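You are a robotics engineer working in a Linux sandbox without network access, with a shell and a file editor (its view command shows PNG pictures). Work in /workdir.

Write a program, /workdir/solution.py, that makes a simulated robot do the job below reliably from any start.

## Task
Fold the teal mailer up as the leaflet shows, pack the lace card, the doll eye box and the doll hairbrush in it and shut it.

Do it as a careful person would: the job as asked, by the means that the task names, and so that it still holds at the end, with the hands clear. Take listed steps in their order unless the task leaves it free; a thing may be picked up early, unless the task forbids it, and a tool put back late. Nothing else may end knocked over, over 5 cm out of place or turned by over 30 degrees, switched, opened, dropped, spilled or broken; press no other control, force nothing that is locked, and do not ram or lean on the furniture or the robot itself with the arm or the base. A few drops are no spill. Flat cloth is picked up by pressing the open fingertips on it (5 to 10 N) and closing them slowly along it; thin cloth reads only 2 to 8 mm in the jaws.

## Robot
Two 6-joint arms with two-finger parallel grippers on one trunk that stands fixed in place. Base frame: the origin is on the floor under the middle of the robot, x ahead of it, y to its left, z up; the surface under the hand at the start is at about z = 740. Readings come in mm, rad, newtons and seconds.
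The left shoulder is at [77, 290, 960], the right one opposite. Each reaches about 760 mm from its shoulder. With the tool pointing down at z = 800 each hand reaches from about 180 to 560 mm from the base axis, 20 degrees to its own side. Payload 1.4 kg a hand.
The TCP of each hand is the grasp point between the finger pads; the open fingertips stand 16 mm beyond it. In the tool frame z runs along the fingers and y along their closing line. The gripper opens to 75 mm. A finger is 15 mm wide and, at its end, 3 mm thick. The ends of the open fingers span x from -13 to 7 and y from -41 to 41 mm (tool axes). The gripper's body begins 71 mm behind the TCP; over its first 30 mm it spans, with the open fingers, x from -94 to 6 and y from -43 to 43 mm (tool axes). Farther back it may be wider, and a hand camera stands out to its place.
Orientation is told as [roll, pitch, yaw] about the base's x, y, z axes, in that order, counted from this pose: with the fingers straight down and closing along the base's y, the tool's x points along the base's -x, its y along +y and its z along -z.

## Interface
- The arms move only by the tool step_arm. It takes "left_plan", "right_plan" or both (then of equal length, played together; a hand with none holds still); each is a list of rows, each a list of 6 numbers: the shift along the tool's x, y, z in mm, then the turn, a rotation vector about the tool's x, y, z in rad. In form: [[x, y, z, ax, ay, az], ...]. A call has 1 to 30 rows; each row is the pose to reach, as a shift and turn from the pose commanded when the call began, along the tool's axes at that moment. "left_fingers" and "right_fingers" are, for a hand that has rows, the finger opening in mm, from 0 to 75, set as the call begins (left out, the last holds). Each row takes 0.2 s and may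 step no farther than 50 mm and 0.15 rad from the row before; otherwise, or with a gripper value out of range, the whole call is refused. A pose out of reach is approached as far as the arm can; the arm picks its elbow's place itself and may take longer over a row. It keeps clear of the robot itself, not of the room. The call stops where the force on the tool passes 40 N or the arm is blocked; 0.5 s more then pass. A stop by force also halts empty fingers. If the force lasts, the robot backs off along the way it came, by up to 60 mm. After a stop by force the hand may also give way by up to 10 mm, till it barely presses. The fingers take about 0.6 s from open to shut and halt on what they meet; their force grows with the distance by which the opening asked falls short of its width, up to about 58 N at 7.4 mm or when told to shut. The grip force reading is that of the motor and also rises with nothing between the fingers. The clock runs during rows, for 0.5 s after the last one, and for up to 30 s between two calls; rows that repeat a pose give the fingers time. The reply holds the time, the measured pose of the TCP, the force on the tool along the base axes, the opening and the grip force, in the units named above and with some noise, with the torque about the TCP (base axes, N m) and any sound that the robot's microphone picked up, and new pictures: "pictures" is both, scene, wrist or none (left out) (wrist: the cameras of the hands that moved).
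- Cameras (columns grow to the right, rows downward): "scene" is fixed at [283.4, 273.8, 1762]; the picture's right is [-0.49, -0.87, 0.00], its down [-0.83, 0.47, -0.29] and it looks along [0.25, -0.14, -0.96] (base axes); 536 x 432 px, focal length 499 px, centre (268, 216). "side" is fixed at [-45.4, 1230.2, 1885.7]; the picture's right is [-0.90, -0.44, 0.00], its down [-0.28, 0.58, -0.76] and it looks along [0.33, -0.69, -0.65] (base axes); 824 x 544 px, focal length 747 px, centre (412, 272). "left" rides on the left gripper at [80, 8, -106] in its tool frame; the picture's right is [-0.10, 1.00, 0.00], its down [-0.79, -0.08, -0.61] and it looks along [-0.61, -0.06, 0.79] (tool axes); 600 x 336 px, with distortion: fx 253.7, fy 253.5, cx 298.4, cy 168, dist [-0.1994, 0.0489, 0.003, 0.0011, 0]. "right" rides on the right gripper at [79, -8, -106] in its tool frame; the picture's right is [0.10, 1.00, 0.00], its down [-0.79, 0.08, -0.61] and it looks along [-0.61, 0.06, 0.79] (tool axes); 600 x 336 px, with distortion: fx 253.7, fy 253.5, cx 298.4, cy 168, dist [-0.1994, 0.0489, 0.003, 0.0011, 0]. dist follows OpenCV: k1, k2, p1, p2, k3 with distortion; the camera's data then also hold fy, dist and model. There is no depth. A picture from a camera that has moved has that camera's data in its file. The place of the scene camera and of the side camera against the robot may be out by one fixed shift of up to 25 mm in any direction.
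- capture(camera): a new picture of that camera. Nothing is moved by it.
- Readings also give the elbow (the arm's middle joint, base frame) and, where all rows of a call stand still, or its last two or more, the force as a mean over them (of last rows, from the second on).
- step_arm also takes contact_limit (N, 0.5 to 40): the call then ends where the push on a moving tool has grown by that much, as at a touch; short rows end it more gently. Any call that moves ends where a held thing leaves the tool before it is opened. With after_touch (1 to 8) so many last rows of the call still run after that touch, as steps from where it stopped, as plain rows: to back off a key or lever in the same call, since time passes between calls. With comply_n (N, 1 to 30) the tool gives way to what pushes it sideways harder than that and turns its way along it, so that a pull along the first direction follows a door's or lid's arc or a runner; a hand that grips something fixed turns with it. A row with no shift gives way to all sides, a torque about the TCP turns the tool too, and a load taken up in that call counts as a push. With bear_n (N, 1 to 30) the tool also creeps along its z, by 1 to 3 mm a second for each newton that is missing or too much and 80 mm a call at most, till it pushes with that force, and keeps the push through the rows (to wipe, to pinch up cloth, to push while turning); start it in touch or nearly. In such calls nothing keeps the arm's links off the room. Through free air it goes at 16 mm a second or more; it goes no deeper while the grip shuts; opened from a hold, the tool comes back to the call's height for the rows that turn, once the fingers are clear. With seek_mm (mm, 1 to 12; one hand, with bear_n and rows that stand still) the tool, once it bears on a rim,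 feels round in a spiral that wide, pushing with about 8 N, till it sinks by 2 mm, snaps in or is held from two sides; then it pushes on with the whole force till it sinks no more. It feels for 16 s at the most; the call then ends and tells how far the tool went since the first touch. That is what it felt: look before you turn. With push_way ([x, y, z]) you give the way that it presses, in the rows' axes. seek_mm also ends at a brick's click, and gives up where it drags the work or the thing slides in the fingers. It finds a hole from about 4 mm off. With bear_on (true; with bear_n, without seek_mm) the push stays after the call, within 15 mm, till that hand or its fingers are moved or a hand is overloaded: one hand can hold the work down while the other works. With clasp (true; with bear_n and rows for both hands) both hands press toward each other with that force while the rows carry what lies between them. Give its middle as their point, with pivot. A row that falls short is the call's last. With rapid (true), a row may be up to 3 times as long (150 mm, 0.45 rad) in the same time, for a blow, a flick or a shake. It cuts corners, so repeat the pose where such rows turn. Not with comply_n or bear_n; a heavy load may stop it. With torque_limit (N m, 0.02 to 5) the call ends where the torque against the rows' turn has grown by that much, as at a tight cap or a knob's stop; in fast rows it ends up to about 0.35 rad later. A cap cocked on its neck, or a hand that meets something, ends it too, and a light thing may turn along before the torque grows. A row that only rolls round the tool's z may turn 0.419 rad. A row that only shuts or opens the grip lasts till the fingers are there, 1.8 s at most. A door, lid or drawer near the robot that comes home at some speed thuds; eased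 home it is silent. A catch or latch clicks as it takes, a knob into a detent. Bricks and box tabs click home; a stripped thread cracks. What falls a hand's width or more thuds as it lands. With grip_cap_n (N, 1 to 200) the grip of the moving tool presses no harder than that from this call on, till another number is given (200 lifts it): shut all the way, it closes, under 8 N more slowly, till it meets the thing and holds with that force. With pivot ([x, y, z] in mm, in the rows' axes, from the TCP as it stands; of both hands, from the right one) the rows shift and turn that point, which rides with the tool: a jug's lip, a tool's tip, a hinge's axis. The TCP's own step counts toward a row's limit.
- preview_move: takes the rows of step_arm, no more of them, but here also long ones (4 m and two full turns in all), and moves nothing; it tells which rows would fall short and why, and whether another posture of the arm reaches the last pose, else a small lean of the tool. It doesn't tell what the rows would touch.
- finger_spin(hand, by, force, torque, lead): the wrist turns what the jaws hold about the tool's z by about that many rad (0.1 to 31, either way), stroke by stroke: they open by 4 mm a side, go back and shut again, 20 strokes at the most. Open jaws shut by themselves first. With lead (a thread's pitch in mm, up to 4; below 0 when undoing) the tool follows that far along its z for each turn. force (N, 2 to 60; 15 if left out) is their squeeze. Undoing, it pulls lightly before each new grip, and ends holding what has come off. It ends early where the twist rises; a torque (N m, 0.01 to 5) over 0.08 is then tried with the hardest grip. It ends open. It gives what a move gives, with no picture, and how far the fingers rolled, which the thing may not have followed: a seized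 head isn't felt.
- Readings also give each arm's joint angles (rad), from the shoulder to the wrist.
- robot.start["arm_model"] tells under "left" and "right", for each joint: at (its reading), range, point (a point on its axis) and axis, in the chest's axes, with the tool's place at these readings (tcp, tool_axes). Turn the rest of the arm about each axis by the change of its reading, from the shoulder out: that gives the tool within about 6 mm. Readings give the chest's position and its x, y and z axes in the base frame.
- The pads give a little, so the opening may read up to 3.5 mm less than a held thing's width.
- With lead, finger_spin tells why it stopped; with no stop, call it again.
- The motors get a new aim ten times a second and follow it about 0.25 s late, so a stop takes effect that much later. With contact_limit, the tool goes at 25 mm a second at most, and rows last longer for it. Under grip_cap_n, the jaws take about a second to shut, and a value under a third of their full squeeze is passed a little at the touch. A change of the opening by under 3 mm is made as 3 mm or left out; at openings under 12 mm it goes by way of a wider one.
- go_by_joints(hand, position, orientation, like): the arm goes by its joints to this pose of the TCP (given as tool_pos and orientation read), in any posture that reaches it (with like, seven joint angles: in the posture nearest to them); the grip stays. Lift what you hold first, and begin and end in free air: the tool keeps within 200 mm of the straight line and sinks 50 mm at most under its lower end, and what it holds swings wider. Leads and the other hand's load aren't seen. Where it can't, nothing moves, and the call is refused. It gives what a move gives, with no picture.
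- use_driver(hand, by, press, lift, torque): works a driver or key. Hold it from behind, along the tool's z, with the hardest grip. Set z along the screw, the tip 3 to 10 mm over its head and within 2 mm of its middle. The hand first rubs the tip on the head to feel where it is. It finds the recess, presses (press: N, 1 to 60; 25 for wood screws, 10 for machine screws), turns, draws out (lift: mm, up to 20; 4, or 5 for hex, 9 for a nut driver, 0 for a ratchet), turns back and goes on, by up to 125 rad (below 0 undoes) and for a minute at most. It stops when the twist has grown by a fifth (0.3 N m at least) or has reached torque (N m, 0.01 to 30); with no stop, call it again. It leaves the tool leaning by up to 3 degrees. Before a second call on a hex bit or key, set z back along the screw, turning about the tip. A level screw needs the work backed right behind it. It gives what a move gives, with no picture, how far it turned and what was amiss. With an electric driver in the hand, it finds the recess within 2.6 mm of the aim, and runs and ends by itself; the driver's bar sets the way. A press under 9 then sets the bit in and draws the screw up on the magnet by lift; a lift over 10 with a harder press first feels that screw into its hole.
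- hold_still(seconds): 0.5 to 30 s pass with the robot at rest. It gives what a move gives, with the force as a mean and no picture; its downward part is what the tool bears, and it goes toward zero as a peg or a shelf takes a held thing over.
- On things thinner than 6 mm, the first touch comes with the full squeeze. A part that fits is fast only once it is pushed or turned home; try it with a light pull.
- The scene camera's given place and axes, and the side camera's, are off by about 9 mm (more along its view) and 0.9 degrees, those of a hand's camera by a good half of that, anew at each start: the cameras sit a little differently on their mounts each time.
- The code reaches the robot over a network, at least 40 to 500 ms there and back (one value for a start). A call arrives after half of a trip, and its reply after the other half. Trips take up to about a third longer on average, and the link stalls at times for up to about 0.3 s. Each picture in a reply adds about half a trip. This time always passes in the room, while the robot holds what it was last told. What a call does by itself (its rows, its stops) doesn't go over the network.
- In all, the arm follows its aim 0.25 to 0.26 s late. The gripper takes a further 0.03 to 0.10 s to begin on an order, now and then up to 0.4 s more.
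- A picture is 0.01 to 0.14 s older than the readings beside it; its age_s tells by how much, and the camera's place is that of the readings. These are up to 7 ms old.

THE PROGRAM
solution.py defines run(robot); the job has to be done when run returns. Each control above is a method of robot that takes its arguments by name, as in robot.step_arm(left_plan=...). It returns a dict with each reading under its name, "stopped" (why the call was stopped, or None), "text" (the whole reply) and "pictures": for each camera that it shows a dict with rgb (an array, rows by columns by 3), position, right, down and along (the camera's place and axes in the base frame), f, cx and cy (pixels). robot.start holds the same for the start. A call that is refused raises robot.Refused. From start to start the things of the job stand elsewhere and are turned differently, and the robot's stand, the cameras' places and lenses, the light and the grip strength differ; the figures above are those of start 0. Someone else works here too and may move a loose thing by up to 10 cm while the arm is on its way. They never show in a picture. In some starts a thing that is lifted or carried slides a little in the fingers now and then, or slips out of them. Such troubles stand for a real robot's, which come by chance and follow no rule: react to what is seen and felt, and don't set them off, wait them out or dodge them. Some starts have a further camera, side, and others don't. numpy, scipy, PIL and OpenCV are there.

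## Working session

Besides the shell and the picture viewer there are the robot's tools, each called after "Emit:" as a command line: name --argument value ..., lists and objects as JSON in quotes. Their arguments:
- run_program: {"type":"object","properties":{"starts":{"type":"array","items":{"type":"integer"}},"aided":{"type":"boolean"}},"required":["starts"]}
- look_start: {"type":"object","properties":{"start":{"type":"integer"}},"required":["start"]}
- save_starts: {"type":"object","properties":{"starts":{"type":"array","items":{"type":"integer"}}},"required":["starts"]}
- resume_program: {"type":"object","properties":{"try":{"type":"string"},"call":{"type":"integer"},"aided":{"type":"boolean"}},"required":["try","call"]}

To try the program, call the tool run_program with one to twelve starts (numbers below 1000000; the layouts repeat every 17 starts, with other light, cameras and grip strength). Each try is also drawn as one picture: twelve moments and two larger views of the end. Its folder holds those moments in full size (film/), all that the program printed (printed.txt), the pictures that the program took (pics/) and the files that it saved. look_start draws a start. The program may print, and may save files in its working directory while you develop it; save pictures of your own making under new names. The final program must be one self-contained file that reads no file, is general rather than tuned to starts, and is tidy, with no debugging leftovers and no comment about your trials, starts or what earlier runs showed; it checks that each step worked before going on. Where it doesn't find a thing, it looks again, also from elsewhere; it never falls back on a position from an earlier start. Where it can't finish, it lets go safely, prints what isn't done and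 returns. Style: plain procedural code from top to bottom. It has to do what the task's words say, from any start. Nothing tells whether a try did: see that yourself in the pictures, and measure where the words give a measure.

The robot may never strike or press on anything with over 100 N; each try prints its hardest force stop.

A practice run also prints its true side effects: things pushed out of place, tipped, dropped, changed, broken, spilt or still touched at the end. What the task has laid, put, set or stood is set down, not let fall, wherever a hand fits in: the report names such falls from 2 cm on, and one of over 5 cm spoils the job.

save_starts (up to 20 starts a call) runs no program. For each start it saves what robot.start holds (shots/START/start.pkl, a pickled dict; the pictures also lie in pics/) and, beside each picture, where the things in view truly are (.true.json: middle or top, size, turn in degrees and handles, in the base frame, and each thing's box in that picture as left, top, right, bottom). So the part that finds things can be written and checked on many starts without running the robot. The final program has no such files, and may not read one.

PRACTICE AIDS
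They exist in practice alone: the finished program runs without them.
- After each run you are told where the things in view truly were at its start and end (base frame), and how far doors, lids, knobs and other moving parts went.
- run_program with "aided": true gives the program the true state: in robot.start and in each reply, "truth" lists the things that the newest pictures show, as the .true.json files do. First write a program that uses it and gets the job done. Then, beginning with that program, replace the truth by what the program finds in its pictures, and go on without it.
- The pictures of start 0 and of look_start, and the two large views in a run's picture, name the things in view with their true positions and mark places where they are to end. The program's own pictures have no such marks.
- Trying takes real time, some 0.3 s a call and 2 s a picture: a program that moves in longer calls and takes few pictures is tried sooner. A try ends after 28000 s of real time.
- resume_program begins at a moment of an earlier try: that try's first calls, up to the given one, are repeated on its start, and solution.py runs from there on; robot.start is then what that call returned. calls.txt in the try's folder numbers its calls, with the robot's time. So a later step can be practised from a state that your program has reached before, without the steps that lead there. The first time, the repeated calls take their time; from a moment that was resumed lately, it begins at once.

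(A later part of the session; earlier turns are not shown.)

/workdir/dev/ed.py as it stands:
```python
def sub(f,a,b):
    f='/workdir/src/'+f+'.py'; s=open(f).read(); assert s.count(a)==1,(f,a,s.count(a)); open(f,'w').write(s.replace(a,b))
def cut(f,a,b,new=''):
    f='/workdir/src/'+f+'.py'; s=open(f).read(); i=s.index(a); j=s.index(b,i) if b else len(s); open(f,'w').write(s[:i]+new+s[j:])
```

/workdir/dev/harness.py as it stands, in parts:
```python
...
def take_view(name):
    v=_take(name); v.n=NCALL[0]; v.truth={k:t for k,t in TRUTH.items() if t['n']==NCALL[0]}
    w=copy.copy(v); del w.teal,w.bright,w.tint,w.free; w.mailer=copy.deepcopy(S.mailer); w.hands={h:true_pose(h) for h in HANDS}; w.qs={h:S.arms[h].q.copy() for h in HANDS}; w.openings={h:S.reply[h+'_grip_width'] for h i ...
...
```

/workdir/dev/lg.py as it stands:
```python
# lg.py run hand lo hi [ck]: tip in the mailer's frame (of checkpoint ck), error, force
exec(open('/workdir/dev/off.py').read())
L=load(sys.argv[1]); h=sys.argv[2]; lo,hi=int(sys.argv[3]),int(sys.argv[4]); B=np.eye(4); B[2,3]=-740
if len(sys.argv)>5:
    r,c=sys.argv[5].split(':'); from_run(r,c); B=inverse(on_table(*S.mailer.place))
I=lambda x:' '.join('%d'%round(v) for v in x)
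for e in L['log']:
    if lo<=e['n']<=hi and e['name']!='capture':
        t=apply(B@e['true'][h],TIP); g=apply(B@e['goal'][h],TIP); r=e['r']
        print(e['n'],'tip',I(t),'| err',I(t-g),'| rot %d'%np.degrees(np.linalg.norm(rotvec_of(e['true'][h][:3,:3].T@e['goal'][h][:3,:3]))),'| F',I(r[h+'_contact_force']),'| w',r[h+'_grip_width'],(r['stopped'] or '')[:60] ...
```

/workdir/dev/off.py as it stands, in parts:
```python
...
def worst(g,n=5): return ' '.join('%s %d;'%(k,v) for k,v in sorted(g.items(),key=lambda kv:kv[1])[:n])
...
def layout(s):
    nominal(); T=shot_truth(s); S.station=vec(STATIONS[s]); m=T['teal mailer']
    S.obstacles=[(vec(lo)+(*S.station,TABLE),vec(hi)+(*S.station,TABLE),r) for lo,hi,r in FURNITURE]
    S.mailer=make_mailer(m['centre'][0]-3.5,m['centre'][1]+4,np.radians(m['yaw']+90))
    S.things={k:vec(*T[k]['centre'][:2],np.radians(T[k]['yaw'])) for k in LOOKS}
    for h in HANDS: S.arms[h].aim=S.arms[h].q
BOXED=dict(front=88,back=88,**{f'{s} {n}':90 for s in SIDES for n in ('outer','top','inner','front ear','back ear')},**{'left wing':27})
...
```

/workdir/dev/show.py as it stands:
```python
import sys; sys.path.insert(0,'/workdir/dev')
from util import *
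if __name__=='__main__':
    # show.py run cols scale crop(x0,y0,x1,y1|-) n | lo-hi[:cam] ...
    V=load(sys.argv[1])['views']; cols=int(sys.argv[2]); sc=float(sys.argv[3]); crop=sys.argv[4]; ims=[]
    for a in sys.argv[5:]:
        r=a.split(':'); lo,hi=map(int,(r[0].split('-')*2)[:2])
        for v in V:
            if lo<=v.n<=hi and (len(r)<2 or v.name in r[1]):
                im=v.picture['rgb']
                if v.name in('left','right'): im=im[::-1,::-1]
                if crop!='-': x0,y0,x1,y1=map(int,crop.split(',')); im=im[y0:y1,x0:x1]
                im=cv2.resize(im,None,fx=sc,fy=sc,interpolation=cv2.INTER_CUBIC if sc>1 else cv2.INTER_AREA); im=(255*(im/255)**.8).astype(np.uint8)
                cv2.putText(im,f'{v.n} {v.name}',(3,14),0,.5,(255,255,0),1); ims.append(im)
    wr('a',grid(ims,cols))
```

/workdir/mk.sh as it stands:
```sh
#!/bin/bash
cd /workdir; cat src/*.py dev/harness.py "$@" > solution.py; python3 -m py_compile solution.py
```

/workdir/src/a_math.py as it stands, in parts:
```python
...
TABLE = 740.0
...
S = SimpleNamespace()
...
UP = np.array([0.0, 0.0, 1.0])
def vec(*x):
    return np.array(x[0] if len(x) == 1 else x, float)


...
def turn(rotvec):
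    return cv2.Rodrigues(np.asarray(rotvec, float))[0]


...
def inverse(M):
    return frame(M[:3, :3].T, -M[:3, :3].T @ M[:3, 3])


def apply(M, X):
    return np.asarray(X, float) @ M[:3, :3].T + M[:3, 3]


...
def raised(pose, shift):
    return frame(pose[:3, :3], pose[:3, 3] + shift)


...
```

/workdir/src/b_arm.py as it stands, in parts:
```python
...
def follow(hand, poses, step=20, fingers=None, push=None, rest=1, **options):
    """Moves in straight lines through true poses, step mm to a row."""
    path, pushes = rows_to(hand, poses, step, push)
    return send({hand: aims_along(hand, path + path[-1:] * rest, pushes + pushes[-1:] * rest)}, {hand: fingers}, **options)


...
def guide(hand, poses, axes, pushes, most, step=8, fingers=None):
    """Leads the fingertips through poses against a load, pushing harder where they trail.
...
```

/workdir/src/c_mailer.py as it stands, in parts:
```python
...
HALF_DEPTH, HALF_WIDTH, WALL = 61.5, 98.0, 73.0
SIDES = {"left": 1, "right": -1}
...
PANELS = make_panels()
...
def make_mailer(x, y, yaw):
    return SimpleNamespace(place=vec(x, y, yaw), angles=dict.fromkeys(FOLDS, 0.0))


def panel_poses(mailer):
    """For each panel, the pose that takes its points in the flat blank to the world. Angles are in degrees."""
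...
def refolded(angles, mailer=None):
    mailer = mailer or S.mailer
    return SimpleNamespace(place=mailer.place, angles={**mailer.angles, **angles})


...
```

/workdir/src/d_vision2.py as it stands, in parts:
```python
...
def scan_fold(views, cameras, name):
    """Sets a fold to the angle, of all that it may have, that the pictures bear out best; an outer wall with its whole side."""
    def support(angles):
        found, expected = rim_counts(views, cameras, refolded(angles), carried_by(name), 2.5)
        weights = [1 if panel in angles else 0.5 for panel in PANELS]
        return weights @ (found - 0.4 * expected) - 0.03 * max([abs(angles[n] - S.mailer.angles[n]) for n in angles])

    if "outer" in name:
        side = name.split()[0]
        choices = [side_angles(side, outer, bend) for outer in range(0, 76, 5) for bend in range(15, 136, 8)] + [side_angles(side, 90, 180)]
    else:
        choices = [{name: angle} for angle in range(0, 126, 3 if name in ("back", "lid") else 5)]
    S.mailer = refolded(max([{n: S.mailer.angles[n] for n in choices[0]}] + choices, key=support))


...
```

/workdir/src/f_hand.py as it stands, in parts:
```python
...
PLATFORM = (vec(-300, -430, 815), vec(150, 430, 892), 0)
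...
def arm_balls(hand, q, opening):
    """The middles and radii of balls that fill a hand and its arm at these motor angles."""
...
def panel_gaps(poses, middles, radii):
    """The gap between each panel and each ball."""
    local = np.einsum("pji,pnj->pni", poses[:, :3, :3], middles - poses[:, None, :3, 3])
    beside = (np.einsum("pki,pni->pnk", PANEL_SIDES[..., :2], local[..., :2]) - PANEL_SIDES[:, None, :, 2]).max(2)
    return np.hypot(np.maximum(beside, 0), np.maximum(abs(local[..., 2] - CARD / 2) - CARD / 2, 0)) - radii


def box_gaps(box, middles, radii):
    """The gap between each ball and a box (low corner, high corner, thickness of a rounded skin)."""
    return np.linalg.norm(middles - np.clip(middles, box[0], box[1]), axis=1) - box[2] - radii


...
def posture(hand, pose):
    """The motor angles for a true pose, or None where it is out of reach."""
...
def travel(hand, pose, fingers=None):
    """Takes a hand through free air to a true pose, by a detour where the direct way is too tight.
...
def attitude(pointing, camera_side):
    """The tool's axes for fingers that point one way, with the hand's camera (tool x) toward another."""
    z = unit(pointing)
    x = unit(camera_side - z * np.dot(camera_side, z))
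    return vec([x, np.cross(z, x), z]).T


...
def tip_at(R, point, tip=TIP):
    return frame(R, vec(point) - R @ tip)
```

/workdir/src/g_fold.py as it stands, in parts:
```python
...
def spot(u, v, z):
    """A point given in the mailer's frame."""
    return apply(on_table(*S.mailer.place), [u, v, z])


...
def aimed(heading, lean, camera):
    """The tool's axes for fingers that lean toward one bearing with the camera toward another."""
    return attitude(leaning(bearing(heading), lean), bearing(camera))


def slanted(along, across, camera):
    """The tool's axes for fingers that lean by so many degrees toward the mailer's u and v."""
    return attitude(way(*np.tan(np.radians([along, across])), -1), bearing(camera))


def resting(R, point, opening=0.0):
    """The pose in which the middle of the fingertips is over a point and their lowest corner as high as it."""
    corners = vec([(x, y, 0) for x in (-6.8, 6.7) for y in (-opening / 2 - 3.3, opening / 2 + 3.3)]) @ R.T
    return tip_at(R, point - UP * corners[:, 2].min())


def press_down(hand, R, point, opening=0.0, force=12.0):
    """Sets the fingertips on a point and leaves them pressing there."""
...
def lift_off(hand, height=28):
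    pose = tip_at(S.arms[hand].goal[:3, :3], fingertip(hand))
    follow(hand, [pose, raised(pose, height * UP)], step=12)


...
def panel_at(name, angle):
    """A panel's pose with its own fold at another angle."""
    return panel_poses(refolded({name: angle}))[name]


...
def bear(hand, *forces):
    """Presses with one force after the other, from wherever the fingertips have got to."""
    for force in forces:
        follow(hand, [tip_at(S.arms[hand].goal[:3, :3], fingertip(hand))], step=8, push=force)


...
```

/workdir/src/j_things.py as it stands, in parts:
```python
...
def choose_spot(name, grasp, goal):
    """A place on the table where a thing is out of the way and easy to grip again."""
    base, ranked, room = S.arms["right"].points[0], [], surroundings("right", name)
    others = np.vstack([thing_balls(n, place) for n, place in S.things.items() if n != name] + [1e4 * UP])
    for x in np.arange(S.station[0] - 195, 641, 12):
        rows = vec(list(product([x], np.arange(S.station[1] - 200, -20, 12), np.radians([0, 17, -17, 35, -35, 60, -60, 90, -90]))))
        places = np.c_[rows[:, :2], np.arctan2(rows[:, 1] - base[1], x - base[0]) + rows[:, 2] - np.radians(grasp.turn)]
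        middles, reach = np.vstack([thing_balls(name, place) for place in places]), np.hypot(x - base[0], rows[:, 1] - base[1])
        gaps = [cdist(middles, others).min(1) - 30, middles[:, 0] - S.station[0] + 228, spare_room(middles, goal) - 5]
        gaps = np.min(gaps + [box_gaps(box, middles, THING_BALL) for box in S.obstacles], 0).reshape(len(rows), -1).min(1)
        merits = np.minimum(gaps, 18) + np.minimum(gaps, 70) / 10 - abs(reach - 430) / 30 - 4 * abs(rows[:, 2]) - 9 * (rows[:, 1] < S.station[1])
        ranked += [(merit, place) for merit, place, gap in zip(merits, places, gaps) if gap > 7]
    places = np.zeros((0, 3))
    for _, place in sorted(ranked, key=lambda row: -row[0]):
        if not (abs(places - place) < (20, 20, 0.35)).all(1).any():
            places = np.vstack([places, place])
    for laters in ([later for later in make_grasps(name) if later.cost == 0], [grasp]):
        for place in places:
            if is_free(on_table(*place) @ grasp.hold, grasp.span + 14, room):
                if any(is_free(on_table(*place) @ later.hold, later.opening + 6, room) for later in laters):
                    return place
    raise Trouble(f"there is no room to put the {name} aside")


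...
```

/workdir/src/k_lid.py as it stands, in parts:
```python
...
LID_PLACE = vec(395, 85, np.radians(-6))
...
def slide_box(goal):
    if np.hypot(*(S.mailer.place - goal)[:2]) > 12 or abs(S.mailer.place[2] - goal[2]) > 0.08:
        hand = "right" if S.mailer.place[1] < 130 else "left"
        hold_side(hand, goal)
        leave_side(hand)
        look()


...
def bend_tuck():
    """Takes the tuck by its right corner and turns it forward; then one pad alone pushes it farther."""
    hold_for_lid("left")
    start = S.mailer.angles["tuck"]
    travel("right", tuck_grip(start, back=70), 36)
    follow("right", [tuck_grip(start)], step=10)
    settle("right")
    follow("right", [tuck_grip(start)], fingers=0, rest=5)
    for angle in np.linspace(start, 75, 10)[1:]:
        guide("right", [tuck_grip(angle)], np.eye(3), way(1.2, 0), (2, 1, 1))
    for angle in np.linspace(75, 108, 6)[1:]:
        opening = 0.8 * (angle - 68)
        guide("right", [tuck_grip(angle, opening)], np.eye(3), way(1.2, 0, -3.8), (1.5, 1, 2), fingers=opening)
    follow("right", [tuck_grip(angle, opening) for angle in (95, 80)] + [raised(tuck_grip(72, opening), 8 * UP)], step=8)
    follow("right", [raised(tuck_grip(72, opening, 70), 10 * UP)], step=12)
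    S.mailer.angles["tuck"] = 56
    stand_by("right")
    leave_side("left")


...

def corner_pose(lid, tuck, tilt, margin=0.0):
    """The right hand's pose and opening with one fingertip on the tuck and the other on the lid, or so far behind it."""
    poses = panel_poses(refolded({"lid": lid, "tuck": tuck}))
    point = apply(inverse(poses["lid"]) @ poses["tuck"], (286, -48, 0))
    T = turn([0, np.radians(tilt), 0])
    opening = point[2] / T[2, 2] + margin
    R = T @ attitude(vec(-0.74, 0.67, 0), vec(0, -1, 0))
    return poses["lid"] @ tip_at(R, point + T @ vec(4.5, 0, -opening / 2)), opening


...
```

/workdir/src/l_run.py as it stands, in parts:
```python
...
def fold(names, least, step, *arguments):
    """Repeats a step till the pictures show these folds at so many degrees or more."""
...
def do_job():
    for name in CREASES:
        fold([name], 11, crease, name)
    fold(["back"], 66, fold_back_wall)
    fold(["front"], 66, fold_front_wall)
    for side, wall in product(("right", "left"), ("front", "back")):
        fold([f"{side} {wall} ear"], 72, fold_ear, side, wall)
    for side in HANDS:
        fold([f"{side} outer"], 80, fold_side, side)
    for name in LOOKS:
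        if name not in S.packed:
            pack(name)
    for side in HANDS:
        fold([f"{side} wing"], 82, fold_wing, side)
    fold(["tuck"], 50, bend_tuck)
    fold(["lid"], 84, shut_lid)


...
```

```bash
cd /workdir && python3 - <<'E'
import sys; sys.path.insert(0,'dev')
from ed import *
f='src/k_lid.py'
s=open(f).read()
i=s.index('def corner_pose')
s=s[:i]+'''def corner_pose(lid, tuck, margin=0.0):
    """The right hand's pose and opening with one fingertip on the tuck and the other on the lid, or so far behind it."""
    poses = panel_poses(refolded({"lid": lid, "tuck": tuck}))
    point = apply(inverse(poses["lid"]) @ poses["tuck"], (290, -45, 0))
    T = turn([0, np.radians(np.interp(tuck, (60, 120), (0, 1)) * np.interp(lid, (0, 25), (14, 27))), 0])
    opening = point[2] / T[2, 2] + margin
    R = T @ attitude(vec(-0.74, 0.67, 0), vec(0, -1, 0))
    return poses["lid"] @ tip_at(R, point + T @ vec(4.5, 0, -opening / 2)), opening


PINCHED, TUCKED = 124, 68


def pinch_tuck(lid):
    """Presses the tuck down with one fingertip, toward the lid's crease, and pinches it against the lid."""
    start, axes = S.mailer.angles["tuck"], panel_at("lid", lid)[:3, :3]
    first, opening = corner_pose(lid, start, 14)
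    travel("right", raised(first, axes @ vec(45, -10, 0)), opening)
    follow("right", [raised(first, axes @ vec(7, 0, 0))], step=6)
    for tuck in np.r_[np.linspace(start, PINCHED, 9), PINCHED, PINCHED]:
        pose, opening = corner_pose(lid, tuck, np.interp(tuck, (60, 90, 118), (14, 7, 0)))
        guide("right", [pose], axes, np.interp(tuck - start, (0, 35), (1.2, 3.8)) * vec(-1, 0, -0.2), (3, 1.5, 1.5), fingers=opening)
    S.mailer.angles["tuck"], S.arms["right"].extra = PINCHED, np.zeros(3)


def tuck_in():
    """Swings the pinched lid down till the tuck is behind the front wall, while the other hand bears on a side wall's top."""
    start = S.mailer.angles["lid"]
    if start < 8:
        slide_box(LID_PLACE)
    press_down("left", aimed(-90, 30, 180), spot(-15, 93.5, WALL + 4))
    pinch_tuck(start)
    for lid in np.linspace(start, TUCKED, 10)[1:]:
        guide("right", [corner_pose(lid, PINCHED)[0]], panel_at("lid", lid)[:3, :3], (-3, 0, 0.8), (0.5, 1.5, 1.5))
    for tuck in (114, 104, 94, 84):
        pose, opening = corner_pose(TUCKED, tuck)
        follow("right", [pose], step=4, fingers=opening, push=-UP, rest=0)
    follow("right", [raised(pose, 6 * UP), raised(pose, 12 * UP - 60 * pose[:3, 2])], step=10, fingers=opening + 14)
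    S.mailer.angles.update(lid=TUCKED, tuck=103)
    lift_off("left")


def press_lid():
    def pose_at(lid, height=0):
        return resting(slanted(8, -24, 90), apply(panel_at("lid", lid), (236, 34, 0)) + height * UP)

    start = S.mailer.angles["lid"]
    travel("left", pose_at(start, 30), 0)
    follow("left", [pose_at(start, 6)], step=6)
    for lid in np.linspace(start, 90, 6):
        guide("left", [pose_at(lid)], np.eye(3), -1.5 * UP, (1, 1, 3))
    bear("left", -7 * UP)
    S.mailer.angles.update(lid=90, tuck=88)
    lift_off("left", 50)


def shut_lid():
    if S.mailer.angles["lid"] > 58 and S.mailer.angles["tuck"] > 82:
        press_lid()
    else:
        tuck_in()


'''
open(f,'w').write(s)
sub('src/d_vision2.py','''    else:
        choices = [{name: angle} for angle in range(0, 126, 3 if name in ("back", "lid") else 5)]''','''    elif name == "lid":
        choices = [{name: lid, "tuck": tuck} for lid in range(0, 64, 3) for tuck in (50, 62, 74)]
        choices += [{name: lid, "tuck": np.interp(lid, (60, 75, 90), (104, 100, 88))} for lid in range(58, 92, 3)]
    else:
        choices = [{name: angle} for angle in range(0, 126, 3 if name == "back" else 5)]''')
sub('src/d_vision2.py','an outer wall with its whole side."""','an outer wall or the lid with what hangs on it."""')
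sub('src/l_run.py','fold(["lid"], 84, shut_lid)','fold(["lid"], 85, shut_lid)')
sub('src/j_things.py','''    for laters in (''','''    for laters in (''')
E
cat > dev/x.py <<'E'
RESUME=(74,1164)
def main():
    WATCH.update(every=2,cams=('scene','side'),only=('lid','tuck','left top')); do_job()
E
./mk.sh dev/x.py; cat dev/ed.py
```

```text
def sub(f,a,b):
    f='/workdir/src/'+f+'.py'; s=open(f).read(); assert s.count(a)==1,(f,a,s.count(a)); open(f,'w').write(s.replace(a,b))
def cut(f,a,b,new=''):
    f='/workdir/src/'+f+'.py'; s=open(f).read(); i=s.index(a); j=s.index(b,i) if b else len(s); open(f,'w').write(s[:i]+new+s[j:])Traceback (most recent call last):
  File "<stdin>", line 71, in <module>
  File "/workdir/dev/ed.py", line 2, in sub
    f='/workdir/src/'+f+'.py'; s=open(f).read(); assert s.count(a)==1,(f,a,s.count(a)); open(f,'w').write(s.replace(a,b))
                                 ~~~~^^^
FileNotFoundError: [Errno 2] No such file or directory: '/workdir/src/src/d_vision2.py.py'
```

Emit:
resume_program --try "074_start14" --call 1164 --aided true

```text
start 14: the program ran to its end; ended at 2163 s after 240 calls; force stops 0; side effects: none; picture: runs/076_start14/film.png
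truly, at the start (base frame, mm): teal mailer middle [334.0, 241.0, 741.0], turned -64.0 degrees; lace card middle [502.0, -90.0, 748.0], turned -128.0 degrees; teal mailer inside top [338.0, 243.0, 743.0], turned -64.0 degrees; doll eye box middle [297.0, -42.0, 748.0], turned 153.0 degrees; doll hairbrush middle [609.0, 21.0, 748.0], turned -164.0 degrees; pinned hair strip middle [285.0, -496.0, 756.0], turned 0.0 degrees; pinned hair strip middle [341.0, -496.0, 756.0], turned 0.0 degrees; teal mailer front wall middle [247.0, 198.0, 741.0], turned to 0.0 degrees (shut 90.0, open 0.0); pinned hair strip middle [397.0, -496.0, 756.0], turned 0.0 degrees; teal mailer back wall middle [422.0, 285.0, 741.0], turned to -0.0 degrees (shut 90.0, open 0.0); teal mailer right outer wall middle [394.0, 120.0, 741.0], turned to -0.0 degrees (shut 90.0, open 0.0); teal mailer right front ear middle [302.0, 89.0, 741.0], turned to -0.0 degrees (shut 90.0, open 0.0); teal mailer left outer wall middle [275.0, 363.0, 741.0], turned to 0.0 degrees (shut 90.0, open 0.0); teal mailer left front ear middle [193.0, 309.0, 741.0], turned to -0.0 degrees (shut 90.0, open 0.0); pinned hair strip middle [453.0, -496.0, 756.0], turned 0.0 degrees; teal mailer right back ear middle [475.0, 174.0, 741.0], turned to 0.0 degrees (shut 90.0, open 0.0)
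truly, at the end (base frame, mm): teal mailer middle [454.0, 101.0, 741.0], turned -65.0 degrees; teal mailer inside top [457.0, 103.0, 743.0], turned -65.0 degrees; doll eye box middle [472.0, 59.0, 751.0], turned 24.0 degrees; doll hairbrush middle [450.0, 94.0, 751.0], turned -157.0 degrees; teal mailer tuck flap middle [393.0, 73.0, 875.0], turned to 55.3 degrees (shut 90.0, open 0.0); teal mailer left lid wing middle [413.0, 177.0, 828.0], turned to 93.3 degrees (shut 90.0, open 0.0); teal mailer left wall top middle [413.0, 187.0, 815.0], turned to 77.1 degrees (shut 90.0, open 0.0); teal mailer right lid wing middle [487.0, 22.0, 828.0], turned to 93.4 degrees (shut 90.0, open 0.0); teal mailer right wall top middle [494.0, 15.0, 815.0], turned to 84.0 degrees (shut 90.0, open 0.0); teal mailer lid middle [465.0, 107.0, 850.0], turned to 53.1 degrees (shut 90.0, open 0.0); teal mailer left outer wall middle [411.0, 190.0, 778.0], turned to 89.8 degrees (shut 90.0, open 0.0); teal mailer left inner wall middle [414.0, 184.0, 780.0], turned to 102.2 degrees (shut 90.0, open 0.0); teal mailer right outer wall middle [496.0, 12.0, 778.0], turned to 89.7 degrees (shut 90.0, open 0.0); teal mailer right inner wall middle [493.0, 19.0, 779.0], turned to 95.4 degrees (shut 90.0, open 0.0); teal mailer front wall middle [398.0, 75.0, 778.0], turned to 90.5 degrees (shut 90.0, open 0.0); pinned hair strip middle [397.0, -208.0, 756.0], turned -180.0 degrees
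truly, parts that move: teal mailer front wall turns from 90 (shut) to 0 (open) degrees: 0 at the start, 0 to 90.5 on the way, 90.5 at the end; teal mailer back wall turns from 90 (shut) to 0 (open) degrees: -0 at the start, -0 to 91 on the way, 90.6 at the end; teal mailer right outer wall turns from 90 (shut) to 0 (open) degrees: -0 at the start, -0 to 89.7 on the way, 89.7 at the end; teal mailer right front ear turns from 90 (shut) to 0 (open) degrees: -0 at the start, -0 to 89.6 on the way, 89.6 at the end; teal mailer left outer wall turns from 90 (shut) to 0 (open) degrees: 0 at the start, 0 to 90.3 on the way, 89.8 at the end; teal mailer left front ear turns from 90 (shut) to 0 (open) degrees: -0 at the start, -0 to 90 on the way, 89.6 at the end; teal mailer right back ear turns from 90 (shut) to 0 (open) degrees: 0 at the start, 0 to 89.6 on the way, 89.6 at the end; teal mailer right lid wing turns from 90 (shut) to 0 (open) degrees: 93.7 at the start, 93.4 to 93.7 on the way, 93.4 at the end
=62
  r push 2 1 -1|tip -32 -48 96|lag -2 3 2|w38 [1269] 427 91 741 y10 t0 Ltop=77 lid=85 tuck=62
fold t2037 (426 87 10) off 1 -9 -1 s85 lid=51/51 tuck=103/55 Ltop=98/77 Linner=89/102 Rtop=92/85 pinch_~5 tuck_i~7 ck 1284
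  sure 1286 129 187
  r push 1 0 -1|tip -39 -45 125|lag 3 1 3|w44 [1293] 429 92 741 y12 t0 Ltop=77 lid=71 tuck=68
  r push 2 0 -0|tip -30 -47 127|lag -3 1 -1|w41 [1297] 434 93 741 y14 t0 Ltop=77 lid=70 tuck=65
  r push 2 1 -1|tip -31 -46 121|lag 1 1 2|w41 [1301] 434 93 741 y14 t0 Ltop=77 lid=73 tuck=65
  r push 2 1 -0|tip -27 -46 122|lag -1 1 0|w39 [1305] 437 94 741 y16 t0 Ltop=77 lid=72 tuck=65
  r push 2 1 -0|tip -21 -47 123|lag -4 1 -2|w39 [1309] 440 95 741 y18 t0 Ltop=77 lid=72 tuck=64
  r push 2 1 -1|tip -23 -46 122|lag -2 1 -1|w39 [1313] 440 95 741 y18 t0 Ltop=77 lid=72 tuck=63
  r push 2 0 -2|tip -28 -47 113|lag -0 2 3|w39 [1317] 440 95 741 y18 t0 Ltop=77 lid=76 tuck=60
  r push 2 0 -1|tip -30 -45 107|lag 1 0 3|w39 [1321] 440 95 741 y18 t0 Ltop=77 lid=79 tuck=60
  r push 2 0 -1|tip -30 -49 100|lag -3 4 3|w39 [1325] 441 95 741 y18 t0 Ltop=77 lid=82 tuck=60
  r push 2 1 -1|tip -32 -48 96|lag -2 3 2|w39 [1329] 441 95 741 y18 t0 Ltop=77 lid=85 tuck=60
fold t2100 (440 91 18) off 2 -9 -0 s85 lid=51/53 tuck=103/55 Ltop=98/77 Linner=89/102 Rtop=92/84 Rinner=90/95 pinch_~6 tuck_i~6 ck 1344
  sure 1346 127 180
  r push 1 0 -1|tip -41 -45 123|lag 2 0 4|w44 [1353] 442 96 741 y19 t0 Ltop=77 lid=71 tuck=72
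  r push 2 0 -0|tip -38 -45 120|lag 3 1 4|w41 [1357] 444 97 741 y20 t0 Ltop=77 lid=72 tuck=70
  r push 2 0 -0|tip -28 -46 125|lag -4 -0 -3|w41 [1361] 450 99 741 y23 t0 Ltop=77 lid=70 tuck=67
  r push 2 1 -1|tip -29 -46 121|lag -0 1 -1|w39 [1365] 450 99 741 y24 t0 Ltop=77 lid=72 tuck=66
  r push 2 1 -1|tip -28 -46 118|lag 2 1 1|w39 [1369] 450 100 741 y24 t0 Ltop=77 lid=73 tuck=66
  r push 3 1 -1|tip -28 -46 119|lag 1 2 0|w39 [1373] 451 100 741 y24 t0 Ltop=77 lid=72 tuck=66
  r push 2 1 -2|tip -33 -46 108|lag 3 3 6|w39 [1377] 451 100 741 y24 t0 Ltop=77 lid=77 tuck=64
  r push 3 1 -1|tip -33 -48 104|lag 1 4 4|w39 [1381] 451 100 741 y24 t0 Ltop=77 lid=80 tuck=64
  r push 3 2 -1|tip -33 -48 101|lag -1 2 1|w39 [1385] 452 100 741 y24 t0 Ltop=77 lid=82 tuck=64
  r push 2 2 -0|tip -33 -47 96|lag -3 2 0|w39 [1389] 453 101 741 y25 t0 Ltop=77 lid=85 tuck=64
fold t2161 (452 96 25) off 2 -9 -0 s81 lid=51/53 tuck=103/55 Ltop=98/77 Linner=89/102 Rtop=92/84 Rinner=90/95 pinch_~7 tuck_i~8 ck 1404
TROUBLE the mailer's lid would not fold
real 173 cpu 9 sim 2163.4
```

```bash
cd /workdir && head -32 runs/076_start14/printed.txt | cut -c1-170; grep -n "tuck" src/d_vision2.py; grep -n "shut_lid" src/*.py; python3 dev/lg.py 76 left 1165 1172 74:1164
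```

```text
  r push 0 -0 -1|tip 54 -45 220|lag 1 -0 0|w45 [1173] 397 90 741 y-6 t0 Ltop=77 tuck=56
  r push 0 0 -3|tip 55 -47 203|lag -4 2 5|w48 [1177] 397 90 741 y-6 t0 Ltop=77 lid=7 tuck=60
  r push -0 0 -3|tip 45 -47 196|lag 4 1 1|w45 [1181] 397 90 741 y-6 t0 Ltop=77 lid=11 tuck=70
  r push 0 1 -4|tip 44 -45 191|lag 3 -0 -7|w40 [1185] 397 90 741 y-6 t0 Ltop=77 lid=9 tuck=85
  r push 1 1 -6|tip 46 -38 188|lag 1 -8 -15|w34 [1189] 397 90 741 y-6 t0 Ltop=77 lid=10 tuck=90
  r push 1 -0 -7|tip 46 -38 187|lag 2 -7 -14|w34 [1193] 397 90 741 y-6 t0 Ltop=77 lid=10 tuck=95
  r push 1 -0 -3|tip 21 -38 184|lag 2 -8 -20|w34 [1197] 397 90 741 y-6 t0 Ltop=77 lid=22 tuck=82
  r push 2 -0 -3|tip -11 -38 162|lag 13 -9 -12|w34 [1201] 397 90 741 y-6 t0 Ltop=77 lid=42 tuck=82
  r push 3 -0 -2|tip -13 -42 137|lag -2 -3 -5|w34 [1205] 413 90 741 y3 t0 Ltop=77 lid=58 tuck=78
  r push 3 -0 -2|tip -26 -43 111|lag -1 -2 -1|w34 [1209] 413 90 741 y3 t0 Ltop=77 lid=73 tuck=77
fold t1974 (411 86 3) off 2 -8 -0 s80,80,14,13 front=92/90 back=92/91 lid=45/45 tuck=103/55 LFear=86/90 LBear=85/90 Lwing=95/93 Louter=90/90 Ltop=98/77 Linner=89/102 RFea
  r push 1 0 -1|tip -31 -42 140|lag 1 -3 -1|w44 [1233] 415 90 741 y4 t0 Ltop=77 lid=62 tuck=70
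  r push 2 -1 -1|tip -31 -42 136|lag 3 -3 -1|w44 [1237] 415 90 741 y4 t0 Ltop=77 lid=64 tuck=66
  r push 3 -1 -1|tip -21 -45 136|lag -4 0 -3|w41 [1241] 422 91 741 y8 t0 Ltop=77 lid=64 tuck=66
  r push 3 -1 -1|tip -21 -45 131|lag -0 0 -0|w38 [1245] 423 91 741 y8 t0 Ltop=77 lid=66 tuck=66
  r push 3 -1 -2|tip -22 -46 126|lag 3 1 4|w38 [1249] 423 91 741 y9 t0 Ltop=77 lid=68 tuck=66
  r push 3 -1 -1|tip -18 -47 129|lag -1 2 1|w38 [1253] 426 91 741 y10 t0 Ltop=77 lid=67 tuck=64
  r push 2 -0 -2|tip -26 -47 118|lag 2 2 4|w38 [1257] 426 91 741 y10 t0 Ltop=77 lid=72 tuck=62
  r push 2 0 -1|tip -28 -47 113|lag 0 2 2|w38 [1261] 426 91 741 y10 t0 Ltop=77 lid=75 tuck=62
  r push 2 1 -1|tip -31 -47 103|lag -0 2 3|w38 [1265] 427 91 741 y10 t0 Ltop=77 lid=81 tuck=62
  r push 2 1 -1|tip -32 -48 96|lag -2 3 2|w38 [1269] 427 91 741 y10 t0 Ltop=77 lid=85 tuck=62
fold t2037 (426 87 10) off 1 -9 -1 s85 lid=51/51 tuck=103/55 Ltop=98/77 Linner=89/102 Rtop=92/85 pinch_~5 tuck_i~7 ck 1284
  sure 1286 129 187
  r push 1 0 -1|tip -39 -45 125|lag 3 1 3|w44 [1293] 429 92 741 y12 t0 Ltop=77 lid=71 tuck=68
  r push 2 0 -0|tip -30 -47 127|lag -3 1 -1|w41 [1297] 434 93 741 y14 t0 Ltop=77 lid=70 tuck=65
  r push 2 1 -1|tip -31 -46 121|lag 1 1 2|w41 [1301] 434 93 741 y14 t0 Ltop=77 lid=73 tuck=65
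  r push 2 1 -0|tip -27 -46 122|lag -1 1 0|w39 [1305] 437 94 741 y16 t0 Ltop=77 lid=72 tuck=65
  r push 2 1 -0|tip -21 -47 123|lag -4 1 -2|w39 [1309] 440 95 741 y18 t0 Ltop=77 lid=72 tuck=64
  r push 2 1 -1|tip -23 -46 122|lag -2 1 -1|w39 [1313] 440 95 741 y18 t0 Ltop=77 lid=72 tuck=63
  r push 2 0 -2|tip -28 -47 113|lag -0 2 3|w39 [1317] 440 95 741 y18 t0 Ltop=77 lid=76 tuck=60
  r push 2 0 -1|tip -30 -45 107|lag 1 0 3|w39 [1321] 440 95 741 y18 t0 Ltop=77 lid=79 tuck=60
  r push 2 0 -1|tip -30 -49 100|lag -3 4 3|w39 [1325] 441 95 741 y18 t0 Ltop=77 lid=82 tuck=60
src/k_lid.py:162:def shut_lid():
src/l_run.py:32:    fold(["lid"], 84, shut_lid)
1165 tip -16 93 104 | err -1 0 -2 | rot 0 | F 1 0 3 | w 0.0  
1167 tip -16 93 82 | err -1 -1 -2 | rot 0 | F 0 1 2 | w 0.0  
1168 tip -17 94 74 | err -2 0 -4 | rot 0 | F -1 -1 14 | w 0.0  
1169 tip -17 94 74 | err -2 0 -4 | rot 0 | F -2 0 14 | w 0.0  
1170 tip -17 94 74 | err -2 0 -4 | rot 0 | F -3 0 13 | w 0.0  
1171 tip -17 94 74 | err -2 0 -4 | rot 0 | F -3 0 13 | w 0.0  
```

```bash
cd /workdir && python3 - <<'E'
import sys; sys.path.insert(0,'dev')
from ed import *
sub('d_vision2','''    else:
        choices = [{name: angle} for angle in range(0, 126, 3 if name in ("back", "lid") else 5)]''','''    elif name == "lid":
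        choices = [{name: lid, "tuck": tuck} for lid in range(0, 64, 3) for tuck in (50, 62, 74)]
        choices += [{name: lid, "tuck": np.interp(lid, (60, 75, 90), (104, 100, 88))} for lid in range(58, 92, 3)]
    else:
        choices = [{name: angle} for angle in range(0, 126, 3 if name == "back" else 5)]''')
sub('d_vision2','an outer wall with its whole side."""','an outer wall or the lid with what hangs on it."""')
sub('l_run','fold(["lid"], 84, shut_lid)','fold(["lid"], 85, shut_lid)')
E
cat > tmp/l1.py <<'E'
exec(open('/workdir/dev/off.py').read())
layout(1); S.things={}
S.mailer=make_mailer(*LID_PLACE); S.mailer.angles.update(BOXED); S.mailer.angles.update({'left wing':94,'right wing':94,'tuck':55})
def cp(hand,lid,tuck,tilt,v,sl,margin=0,lever=36,flip=1):
    s=SIDES[hand]
    poses = panel_poses(refolded({"lid": lid, "tuck": tuck}))
    point = apply(inverse(poses["lid"]) @ poses["tuck"], (253+lever, v, 0))
    T = turn([0, np.radians(tilt), 0])
    opening = point[2] / T[2, 2] + margin
    a=np.radians(sl)
    R = T @ attitude(vec(-np.cos(a), -s*np.sin(a), 0), vec(0, s, 0)*flip)
    return poses["lid"] @ tip_at(R, point + T @ vec(5.5, 0, -opening / 2)), opening
hand='right'; s=-1
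for v in (55,35):
    for sl in (50,60,70,78):
      for tilt in (30,38):
        out=[]
        for lid,tuck,t,m in ((0,62,tilt,14),(0,124,tilt,0),(35,124,tilt,0),(68,124,tilt,0),(68,84,tilt,14)):
            p,o=cp(hand,lid,tuck,t,v*s,sl,m); q=posture(hand,p)
            if q is None: out.append('  --  '); continue
            S.arms[hand].q=q
            lim=np.degrees(np.minimum(q-S.arms[hand].limits[:,0],S.arms[hand].limits[:,1]-q)); mm,r=arm_balls(hand,q,o)
            out.append('e%d l%d(j%d)'%(np.degrees(q[2]),lim.min(),lim.argmin()))
            if lid==68:
                g=panel_gaps(vec(list(panel_poses(refolded({"lid": lid, "tuck": tuck})).values())),mm,r).min(1); d=dict(zip(PANELS,g)); [d.pop(k) for k in ('lid','tuck')]
                d.update(plat=box_gaps(PLATFORM,mm[:-3],r[:-3]).min()-21,obst=min(box_gaps(b,mm,r).min() for b in S.obstacles),table=(mm[:,2]-r-TABLE).min()); out[-1]+=' '+worst(d,2)
        print(v,sl,tilt,' | '.join(out))
E
python3 tmp/l1.py
```

```text
55 50 30 e36 l11(j3) | e51 l23(j3) | e109 l54(j4) | e140 l34(j2) right wing 11; front 22; | e142 l32(j2) front 16; right wing 22;
55 50 38   --   | e34 l9(j3) | e103 l48(j4) | e136 l38(j2) right wing 10; front 23; | e137 l37(j2) front 17; right wing 22;
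55 60 30 e66 l25(j4) | e74 l25(j4) | e119 l46(j4) | e145 l29(j2) right wing 8; right top 19; | e147 l27(j2) front 16; right wing 20;
55 60 38 e58 l21(j4) | e66 l21(j4) | e113 l41(j4) | e141 l33(j2) right wing 7; right top 21; | e143 l31(j2) front 16; right wing 20;
55 70 30 e88 l20(j4) | e93 l20(j4) | e127 l38(j4) | e147 l19(j3) right wing 5; right top 15; | e150 l20(j3) front 15; right wing 18;
55 70 38 e84 l17(j4) | e89 l17(j4) | e122 l35(j4) | e144 l26(j3) right wing 4; right top 16; | e147 l27(j3) front 15; right wing 18;
55 78 30 e102 l19(j4) | e106 l20(j4) | e132 l33(j4) | e147 l5(j3) right wing 2; right top 11; | e150 l6(j3) front 14; right wing 16;
55 78 38 e100 l17(j4) | e104 l17(j4) | e128 l31(j4) | e144 l11(j3) right wing 2; right top 12; | e148 l11(j3) front 15; right wing 15;
35 50 30 e29 l11(j3) | e46 l24(j3) | e106 l55(j4) | e136 l38(j2) right wing 20; front 22; | e138 l36(j2) front 16; right wing 30;
35 50 38   --   | e26 l8(j3) | e100 l49(j4) | e132 l42(j2) right wing 19; front 23; | e133 l41(j2) front 17; right wing 32;
35 60 30 e64 l25(j4) | e72 l26(j4) | e116 l47(j4) | e141 l33(j2) right wing 15; front 22; | e143 l31(j2) front 16; right wing 26;
35 60 38 e56 l21(j4) | e64 l22(j4) | e110 l43(j4) | e137 l37(j2) right wing 14; front 23; | e139 l35(j2) front 16; right wing 28;
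35 70 30 e86 l22(j4) | e91 l22(j4) | e124 l41(j4) | e144 l20(j3) right wing 10; right top 17; | e146 l21(j3) front 15; right wing 22;
35 70 38 e83 l19(j4) | e88 l19(j4) | e120 l37(j4) | e141 l27(j3) right wing 9; right top 20; | e143 l28(j3) front 15; right wing 23;
35 78 30 e100 l21(j4) | e104 l22(j4) | e129 l36(j4) | e143 l7(j3) right wing 6; right top 11; | e147 l8(j3) front 14; right inner 17;
35 78 38 e98 l19(j4) | e101 l20(j4) | e126 l33(j4) | e141 l12(j3) right wing 5; right top 13; | e144 l13(j3) front 15; right wing 19;
```

```bash
cd /workdir && python3 - <<'E'
import sys; sys.path.insert(0,'dev')
from ed import *
cut('k_lid','def corner_pose','def tuck_in','''def corner_pose(lid, tuck, margin=0.0):
    """The right hand's pose and opening with the edge of one pad on the tuck and the other on the lid, or so far behind it."""
    poses, tilt = panel_poses(refolded({"lid": lid, "tuck": tuck})), turn([0, np.radians(34), 0])
    point = apply(inverse(poses["lid"]) @ poses["tuck"], (289, -40, 0))
    opening = point[2] / tilt[2, 2] + margin
    R = tilt @ attitude(vec(-0.47, 0.88, 0), vec(0, -1, 0))
    return poses["lid"] @ tip_at(R, point + tilt @ vec(5.5, 0, -opening / 2)), opening


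PINCHED, TUCKED = 124, 68


def pinch_tuck(lid):
    """Presses the tuck down with one fingertip, toward the lid's crease, and only then pinches it against the lid."""
    start, axes = S.mailer.angles["tuck"], panel_at("lid", lid)[:3, :3]
    first, opening = corner_pose(lid, start, 16)
    travel("right", raised(first, axes @ vec(45, -20, 0)), opening)
    follow("right", [raised(first, axes @ vec(7, 0, 0))], step=6)
    for tuck in np.r_[np.linspace(start, 117, 8), 117]:
        pose, opening = corner_pose(lid, tuck, 14)
        guide("right", [pose], axes, np.interp(tuck - start, (0, 45), (1.2, 3.8)) * vec(-1, 0, -0.25), (3, 1.5, 1.5), fingers=opening)
    for tuck, margin in ((117, 7), (118, 0), (PINCHED, 0)):
        pose, opening = corner_pose(lid, tuck, margin)
        guide("right", [pose], axes, (-3.5, 0, -0.5), (3, 1.5, 1.5), fingers=opening)
    S.mailer.angles["tuck"], S.arms["right"].extra = PINCHED, np.zeros(3)


''')
sub('k_lid','''    for angle in np.linspace(75, 108, 6)[1:]:''','''    for angle in np.linspace(75, 120, 8)[1:]:''')
sub('k_lid','for angle in (95, 80)]','for angle in (105, 92, 80)]')
sub('k_lid','S.mailer.angles["tuck"] = 56','S.mailer.angles["tuck"] = 62')
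E
cat > dev/x.py <<'E'
RESUME=(74,1114)
_pt=pinch_tuck
def pinch_tuck(lid):
    WATCH.update(every=2,cams=('scene','side'),only=('lid','tuck')); _pt(lid); take_view('right'); take_view('left'); STOP[0]=lambda:S.mailer.angles['lid']<58
def main(): do_job()
E
./mk.sh dev/x.py
```

```text
(no output)
```

Emit:
resume_program --try "074_start14" --call 1114 --aided true

```text
start 14: the program ran to its end; ended at 1986 s after 118 calls; force stops 0; side effects: none; picture: runs/077_start14/film.png
truly, at the start (base frame, mm): teal mailer middle [334.0, 241.0, 741.0], turned -64.0 degrees; lace card middle [502.0, -90.0, 748.0], turned -128.0 degrees; teal mailer inside top [338.0, 243.0, 743.0], turned -64.0 degrees; doll eye box middle [297.0, -42.0, 748.0], turned 153.0 degrees; doll hairbrush middle [609.0, 21.0, 748.0], turned -164.0 degrees; pinned hair strip middle [285.0, -496.0, 756.0], turned 0.0 degrees; pinned hair strip middle [341.0, -496.0, 756.0], turned 0.0 degrees; teal mailer front wall middle [247.0, 198.0, 741.0], turned to 0.0 degrees (shut 90.0, open 0.0); pinned hair strip middle [397.0, -496.0, 756.0], turned 0.0 degrees; teal mailer back wall middle [422.0, 285.0, 741.0], turned to -0.0 degrees (shut 90.0, open 0.0); teal mailer right outer wall middle [394.0, 120.0, 741.0], turned to -0.0 degrees (shut 90.0, open 0.0); teal mailer right front ear middle [302.0, 89.0, 741.0], turned to -0.0 degrees (shut 90.0, open 0.0); teal mailer left outer wall middle [275.0, 363.0, 741.0], turned to 0.0 degrees (shut 90.0, open 0.0); teal mailer left front ear middle [193.0, 309.0, 741.0], turned to -0.0 degrees (shut 90.0, open 0.0); pinned hair strip middle [453.0, -496.0, 756.0], turned 0.0 degrees; teal mailer right back ear middle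 [475.0, 174.0, 741.0], turned to 0.0 degrees (shut 90.0, open 0.0)
truly, at the end (base frame, mm): teal mailer middle [396.0, 90.0, 741.0], turned -96.0 degrees; doll hairbrush middle [392.0, 86.0, 751.0], turned 175.0 degrees; teal mailer right lid wing middle [384.0, 6.0, 831.0], turned to 93.6 degrees (shut 90.0, open 0.0); teal mailer left lid wing middle [401.0, 176.0, 831.0], turned to 93.2 degrees (shut 90.0, open 0.0); teal mailer right wall top middle [387.0, -5.0, 815.0], turned to 85.6 degrees (shut 90.0, open 0.0); teal mailer tuck flap middle [332.0, 96.0, 881.0], turned to 55.2 degrees (shut 90.0, open 0.0); teal mailer left wall top middle [405.0, 185.0, 815.0], turned to 77.4 degrees (shut 90.0, open 0.0); teal mailer lid middle [410.0, 89.0, 852.0], turned to 49.8 degrees (shut 90.0, open 0.0); teal mailer right outer wall middle [387.0, -8.0, 778.0], turned to 89.6 degrees (shut 90.0, open 0.0); teal mailer left outer wall middle [406.0, 188.0, 778.0], turned to 89.7 degrees (shut 90.0, open 0.0); teal mailer left inner wall middle [405.0, 181.0, 780.0], turned to 101.9 degrees (shut 90.0, open 0.0); pinned hair strip middle [341.0, -208.0, 756.0], turned -180.0 degrees; teal mailer front wall middle [335.0, 96.0, 778.0], turned to 90.1 degrees (shut 90.0, open 0.0); pinned hair strip middle [397.0, -208.0, 756.0], turned -180.0 degrees; pinned hair strip middle [285.0, -208.0, 756.0], turned -180.0 degrees; pinned hair strip middle [453.0, -208.0, 756.0], turned -180.0 degrees
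truly, parts that move: teal mailer front wall turns from 90 (shut) to 0 (open) degrees: 0 at the start, 0 to 90.1 on the way, 90.1 at the end; teal mailer back wall turns from 90 (shut) to 0 (open) degrees: -0 at the start, -0 to 91.1 on the way, 91 at the end; teal mailer right outer wall turns from 90 (shut) to 0 (open) degrees: -0 at the start, -0 to 90.3 on the way, 89.6 at the end; teal mailer right front ear turns from 90 (shut) to 0 (open) degrees: -0 at the start, -0 to 90 on the way, 89.6 at the end; teal mailer left outer wall turns from 90 (shut) to 0 (open) degrees: 0 at the start, 0 to 90.3 on the way, 89.7 at the end; teal mailer left front ear turns from 90 (shut) to 0 (open) degrees: -0 at the start, -0 to 90 on the way, 89.6 at the end; teal mailer right back ear turns from 90 (shut) to 0 (open) degrees: 0 at the start, 0 to 90 on the way, 89.5 at the end; teal mailer left lid wing turns from 90 (shut) to 0 (open) degrees: 24.5 at the start, 24.5 to 170.1 on the way, 93.2 at the end
hold_for_ t1858 (396 87 -6) off 2 -7 -1 s95 front=91/90 back=89/90 LFear=85/90 LBear=84/90 Lwing=95/94 Louter=92/90 Ltop=97/79 Linner=89/102 RFear=86 RBear=85 Rwing=93/94 Router=89 Rtop=91/86 Rinner=90 ck -
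fold t1917 (394 85 -6) off 2 -9 -0 s97 tuck=61/61 Ltop=97/77 Linner=89/102 Rtop=92/86 bend_t~12 ck 1167
  r push 0 -0 -1|tip 60 -38 201|lag -3 -2 0|w54 [1176] 396 90 741 y-6 t0 tuck=61
  r push -0 -1 -2|tip 58 -38 190|lag -3 -1 1|w58 [1180] 396 90 741 y-6 t0 lid=6 tuck=61
  r push -0 -1 -2|tip 57 -39 185|lag -3 -0 -4|w58 [1184] 396 90 741 y-6 t0 lid=10 tuck=61
  r push -1 -1 -4|tip 52 -40 178|lag 3 0 -7|w58 [1188] 396 90 741 y-6 t0 lid=14 tuck=61
  r push 1 0 -6|tip 50 -41 177|lag 6 -0 -10|w55 [1192] 396 90 741 y-6 t0 lid=15 tuck=62
  r push 1 1 -7|tip 48 -40 183|lag 2 0 -13|w41 [1196] 396 90 741 y-6 t0 lid=13 tuck=66
  r push -0 0 -3|tip 31 -40 181|lag 9 -1 -15|w39 [1202] 396 90 741 y-6 t0 lid=22 tuck=66
  r push 1 1 -3|tip 12 -34 171|lag 3 -6 -15|w38 [1206] 396 90 741 y-6 t0 lid=33 tuck=61
  r push 1 1 -3|tip 7 -38 145|lag -11 -1 -4|w38 [1210] 396 90 741 y-6 t0 lid=49 tuck=60
  r push 1 -0 -3|tip -14 -41 118|lag -5 2 4|w38 [1214] 396 90 741 y-6 t0 lid=71 tuck=60
  r push 1 -1 -3|tip -22 -44 98|lag -6 5 1|w38 [1218] 396 90 741 y-6 t0 lid=86 tuck=53
fold t1984 (394 86 -6) off 2 -8 -0 s94 lid=49/50 Ltop=98/77 Linner=89/102 Rtop=92/86 pinch_~15 tuck_i~19 ck 1232
real 94 cpu 5 sim 1986.2
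```

```bash
cd /workdir && python3 dev/show.py 77 4 3 370,90,500,220 1176:side 1180:side 1184:side 1188:side 1192:side 1196:side 1202:side 1206:side && cp tmp/a.png tmp/b.png && python3 dev/show.py 77 2 1.2 - 1197-1200:leftright && python3 -c "
import cv2,numpy as np
a,b=cv2.imread('tmp/b.png'),cv2.imread('tmp/a.png'); w=max(a.shape[1],b.shape[1])
cv2.imwrite('tmp/a.png',np.vstack([np.pad(x,((0,0),(0,w-x.shape[1]),(0,0))) for x in (a,b)]))"
```

```text
(no output)
```

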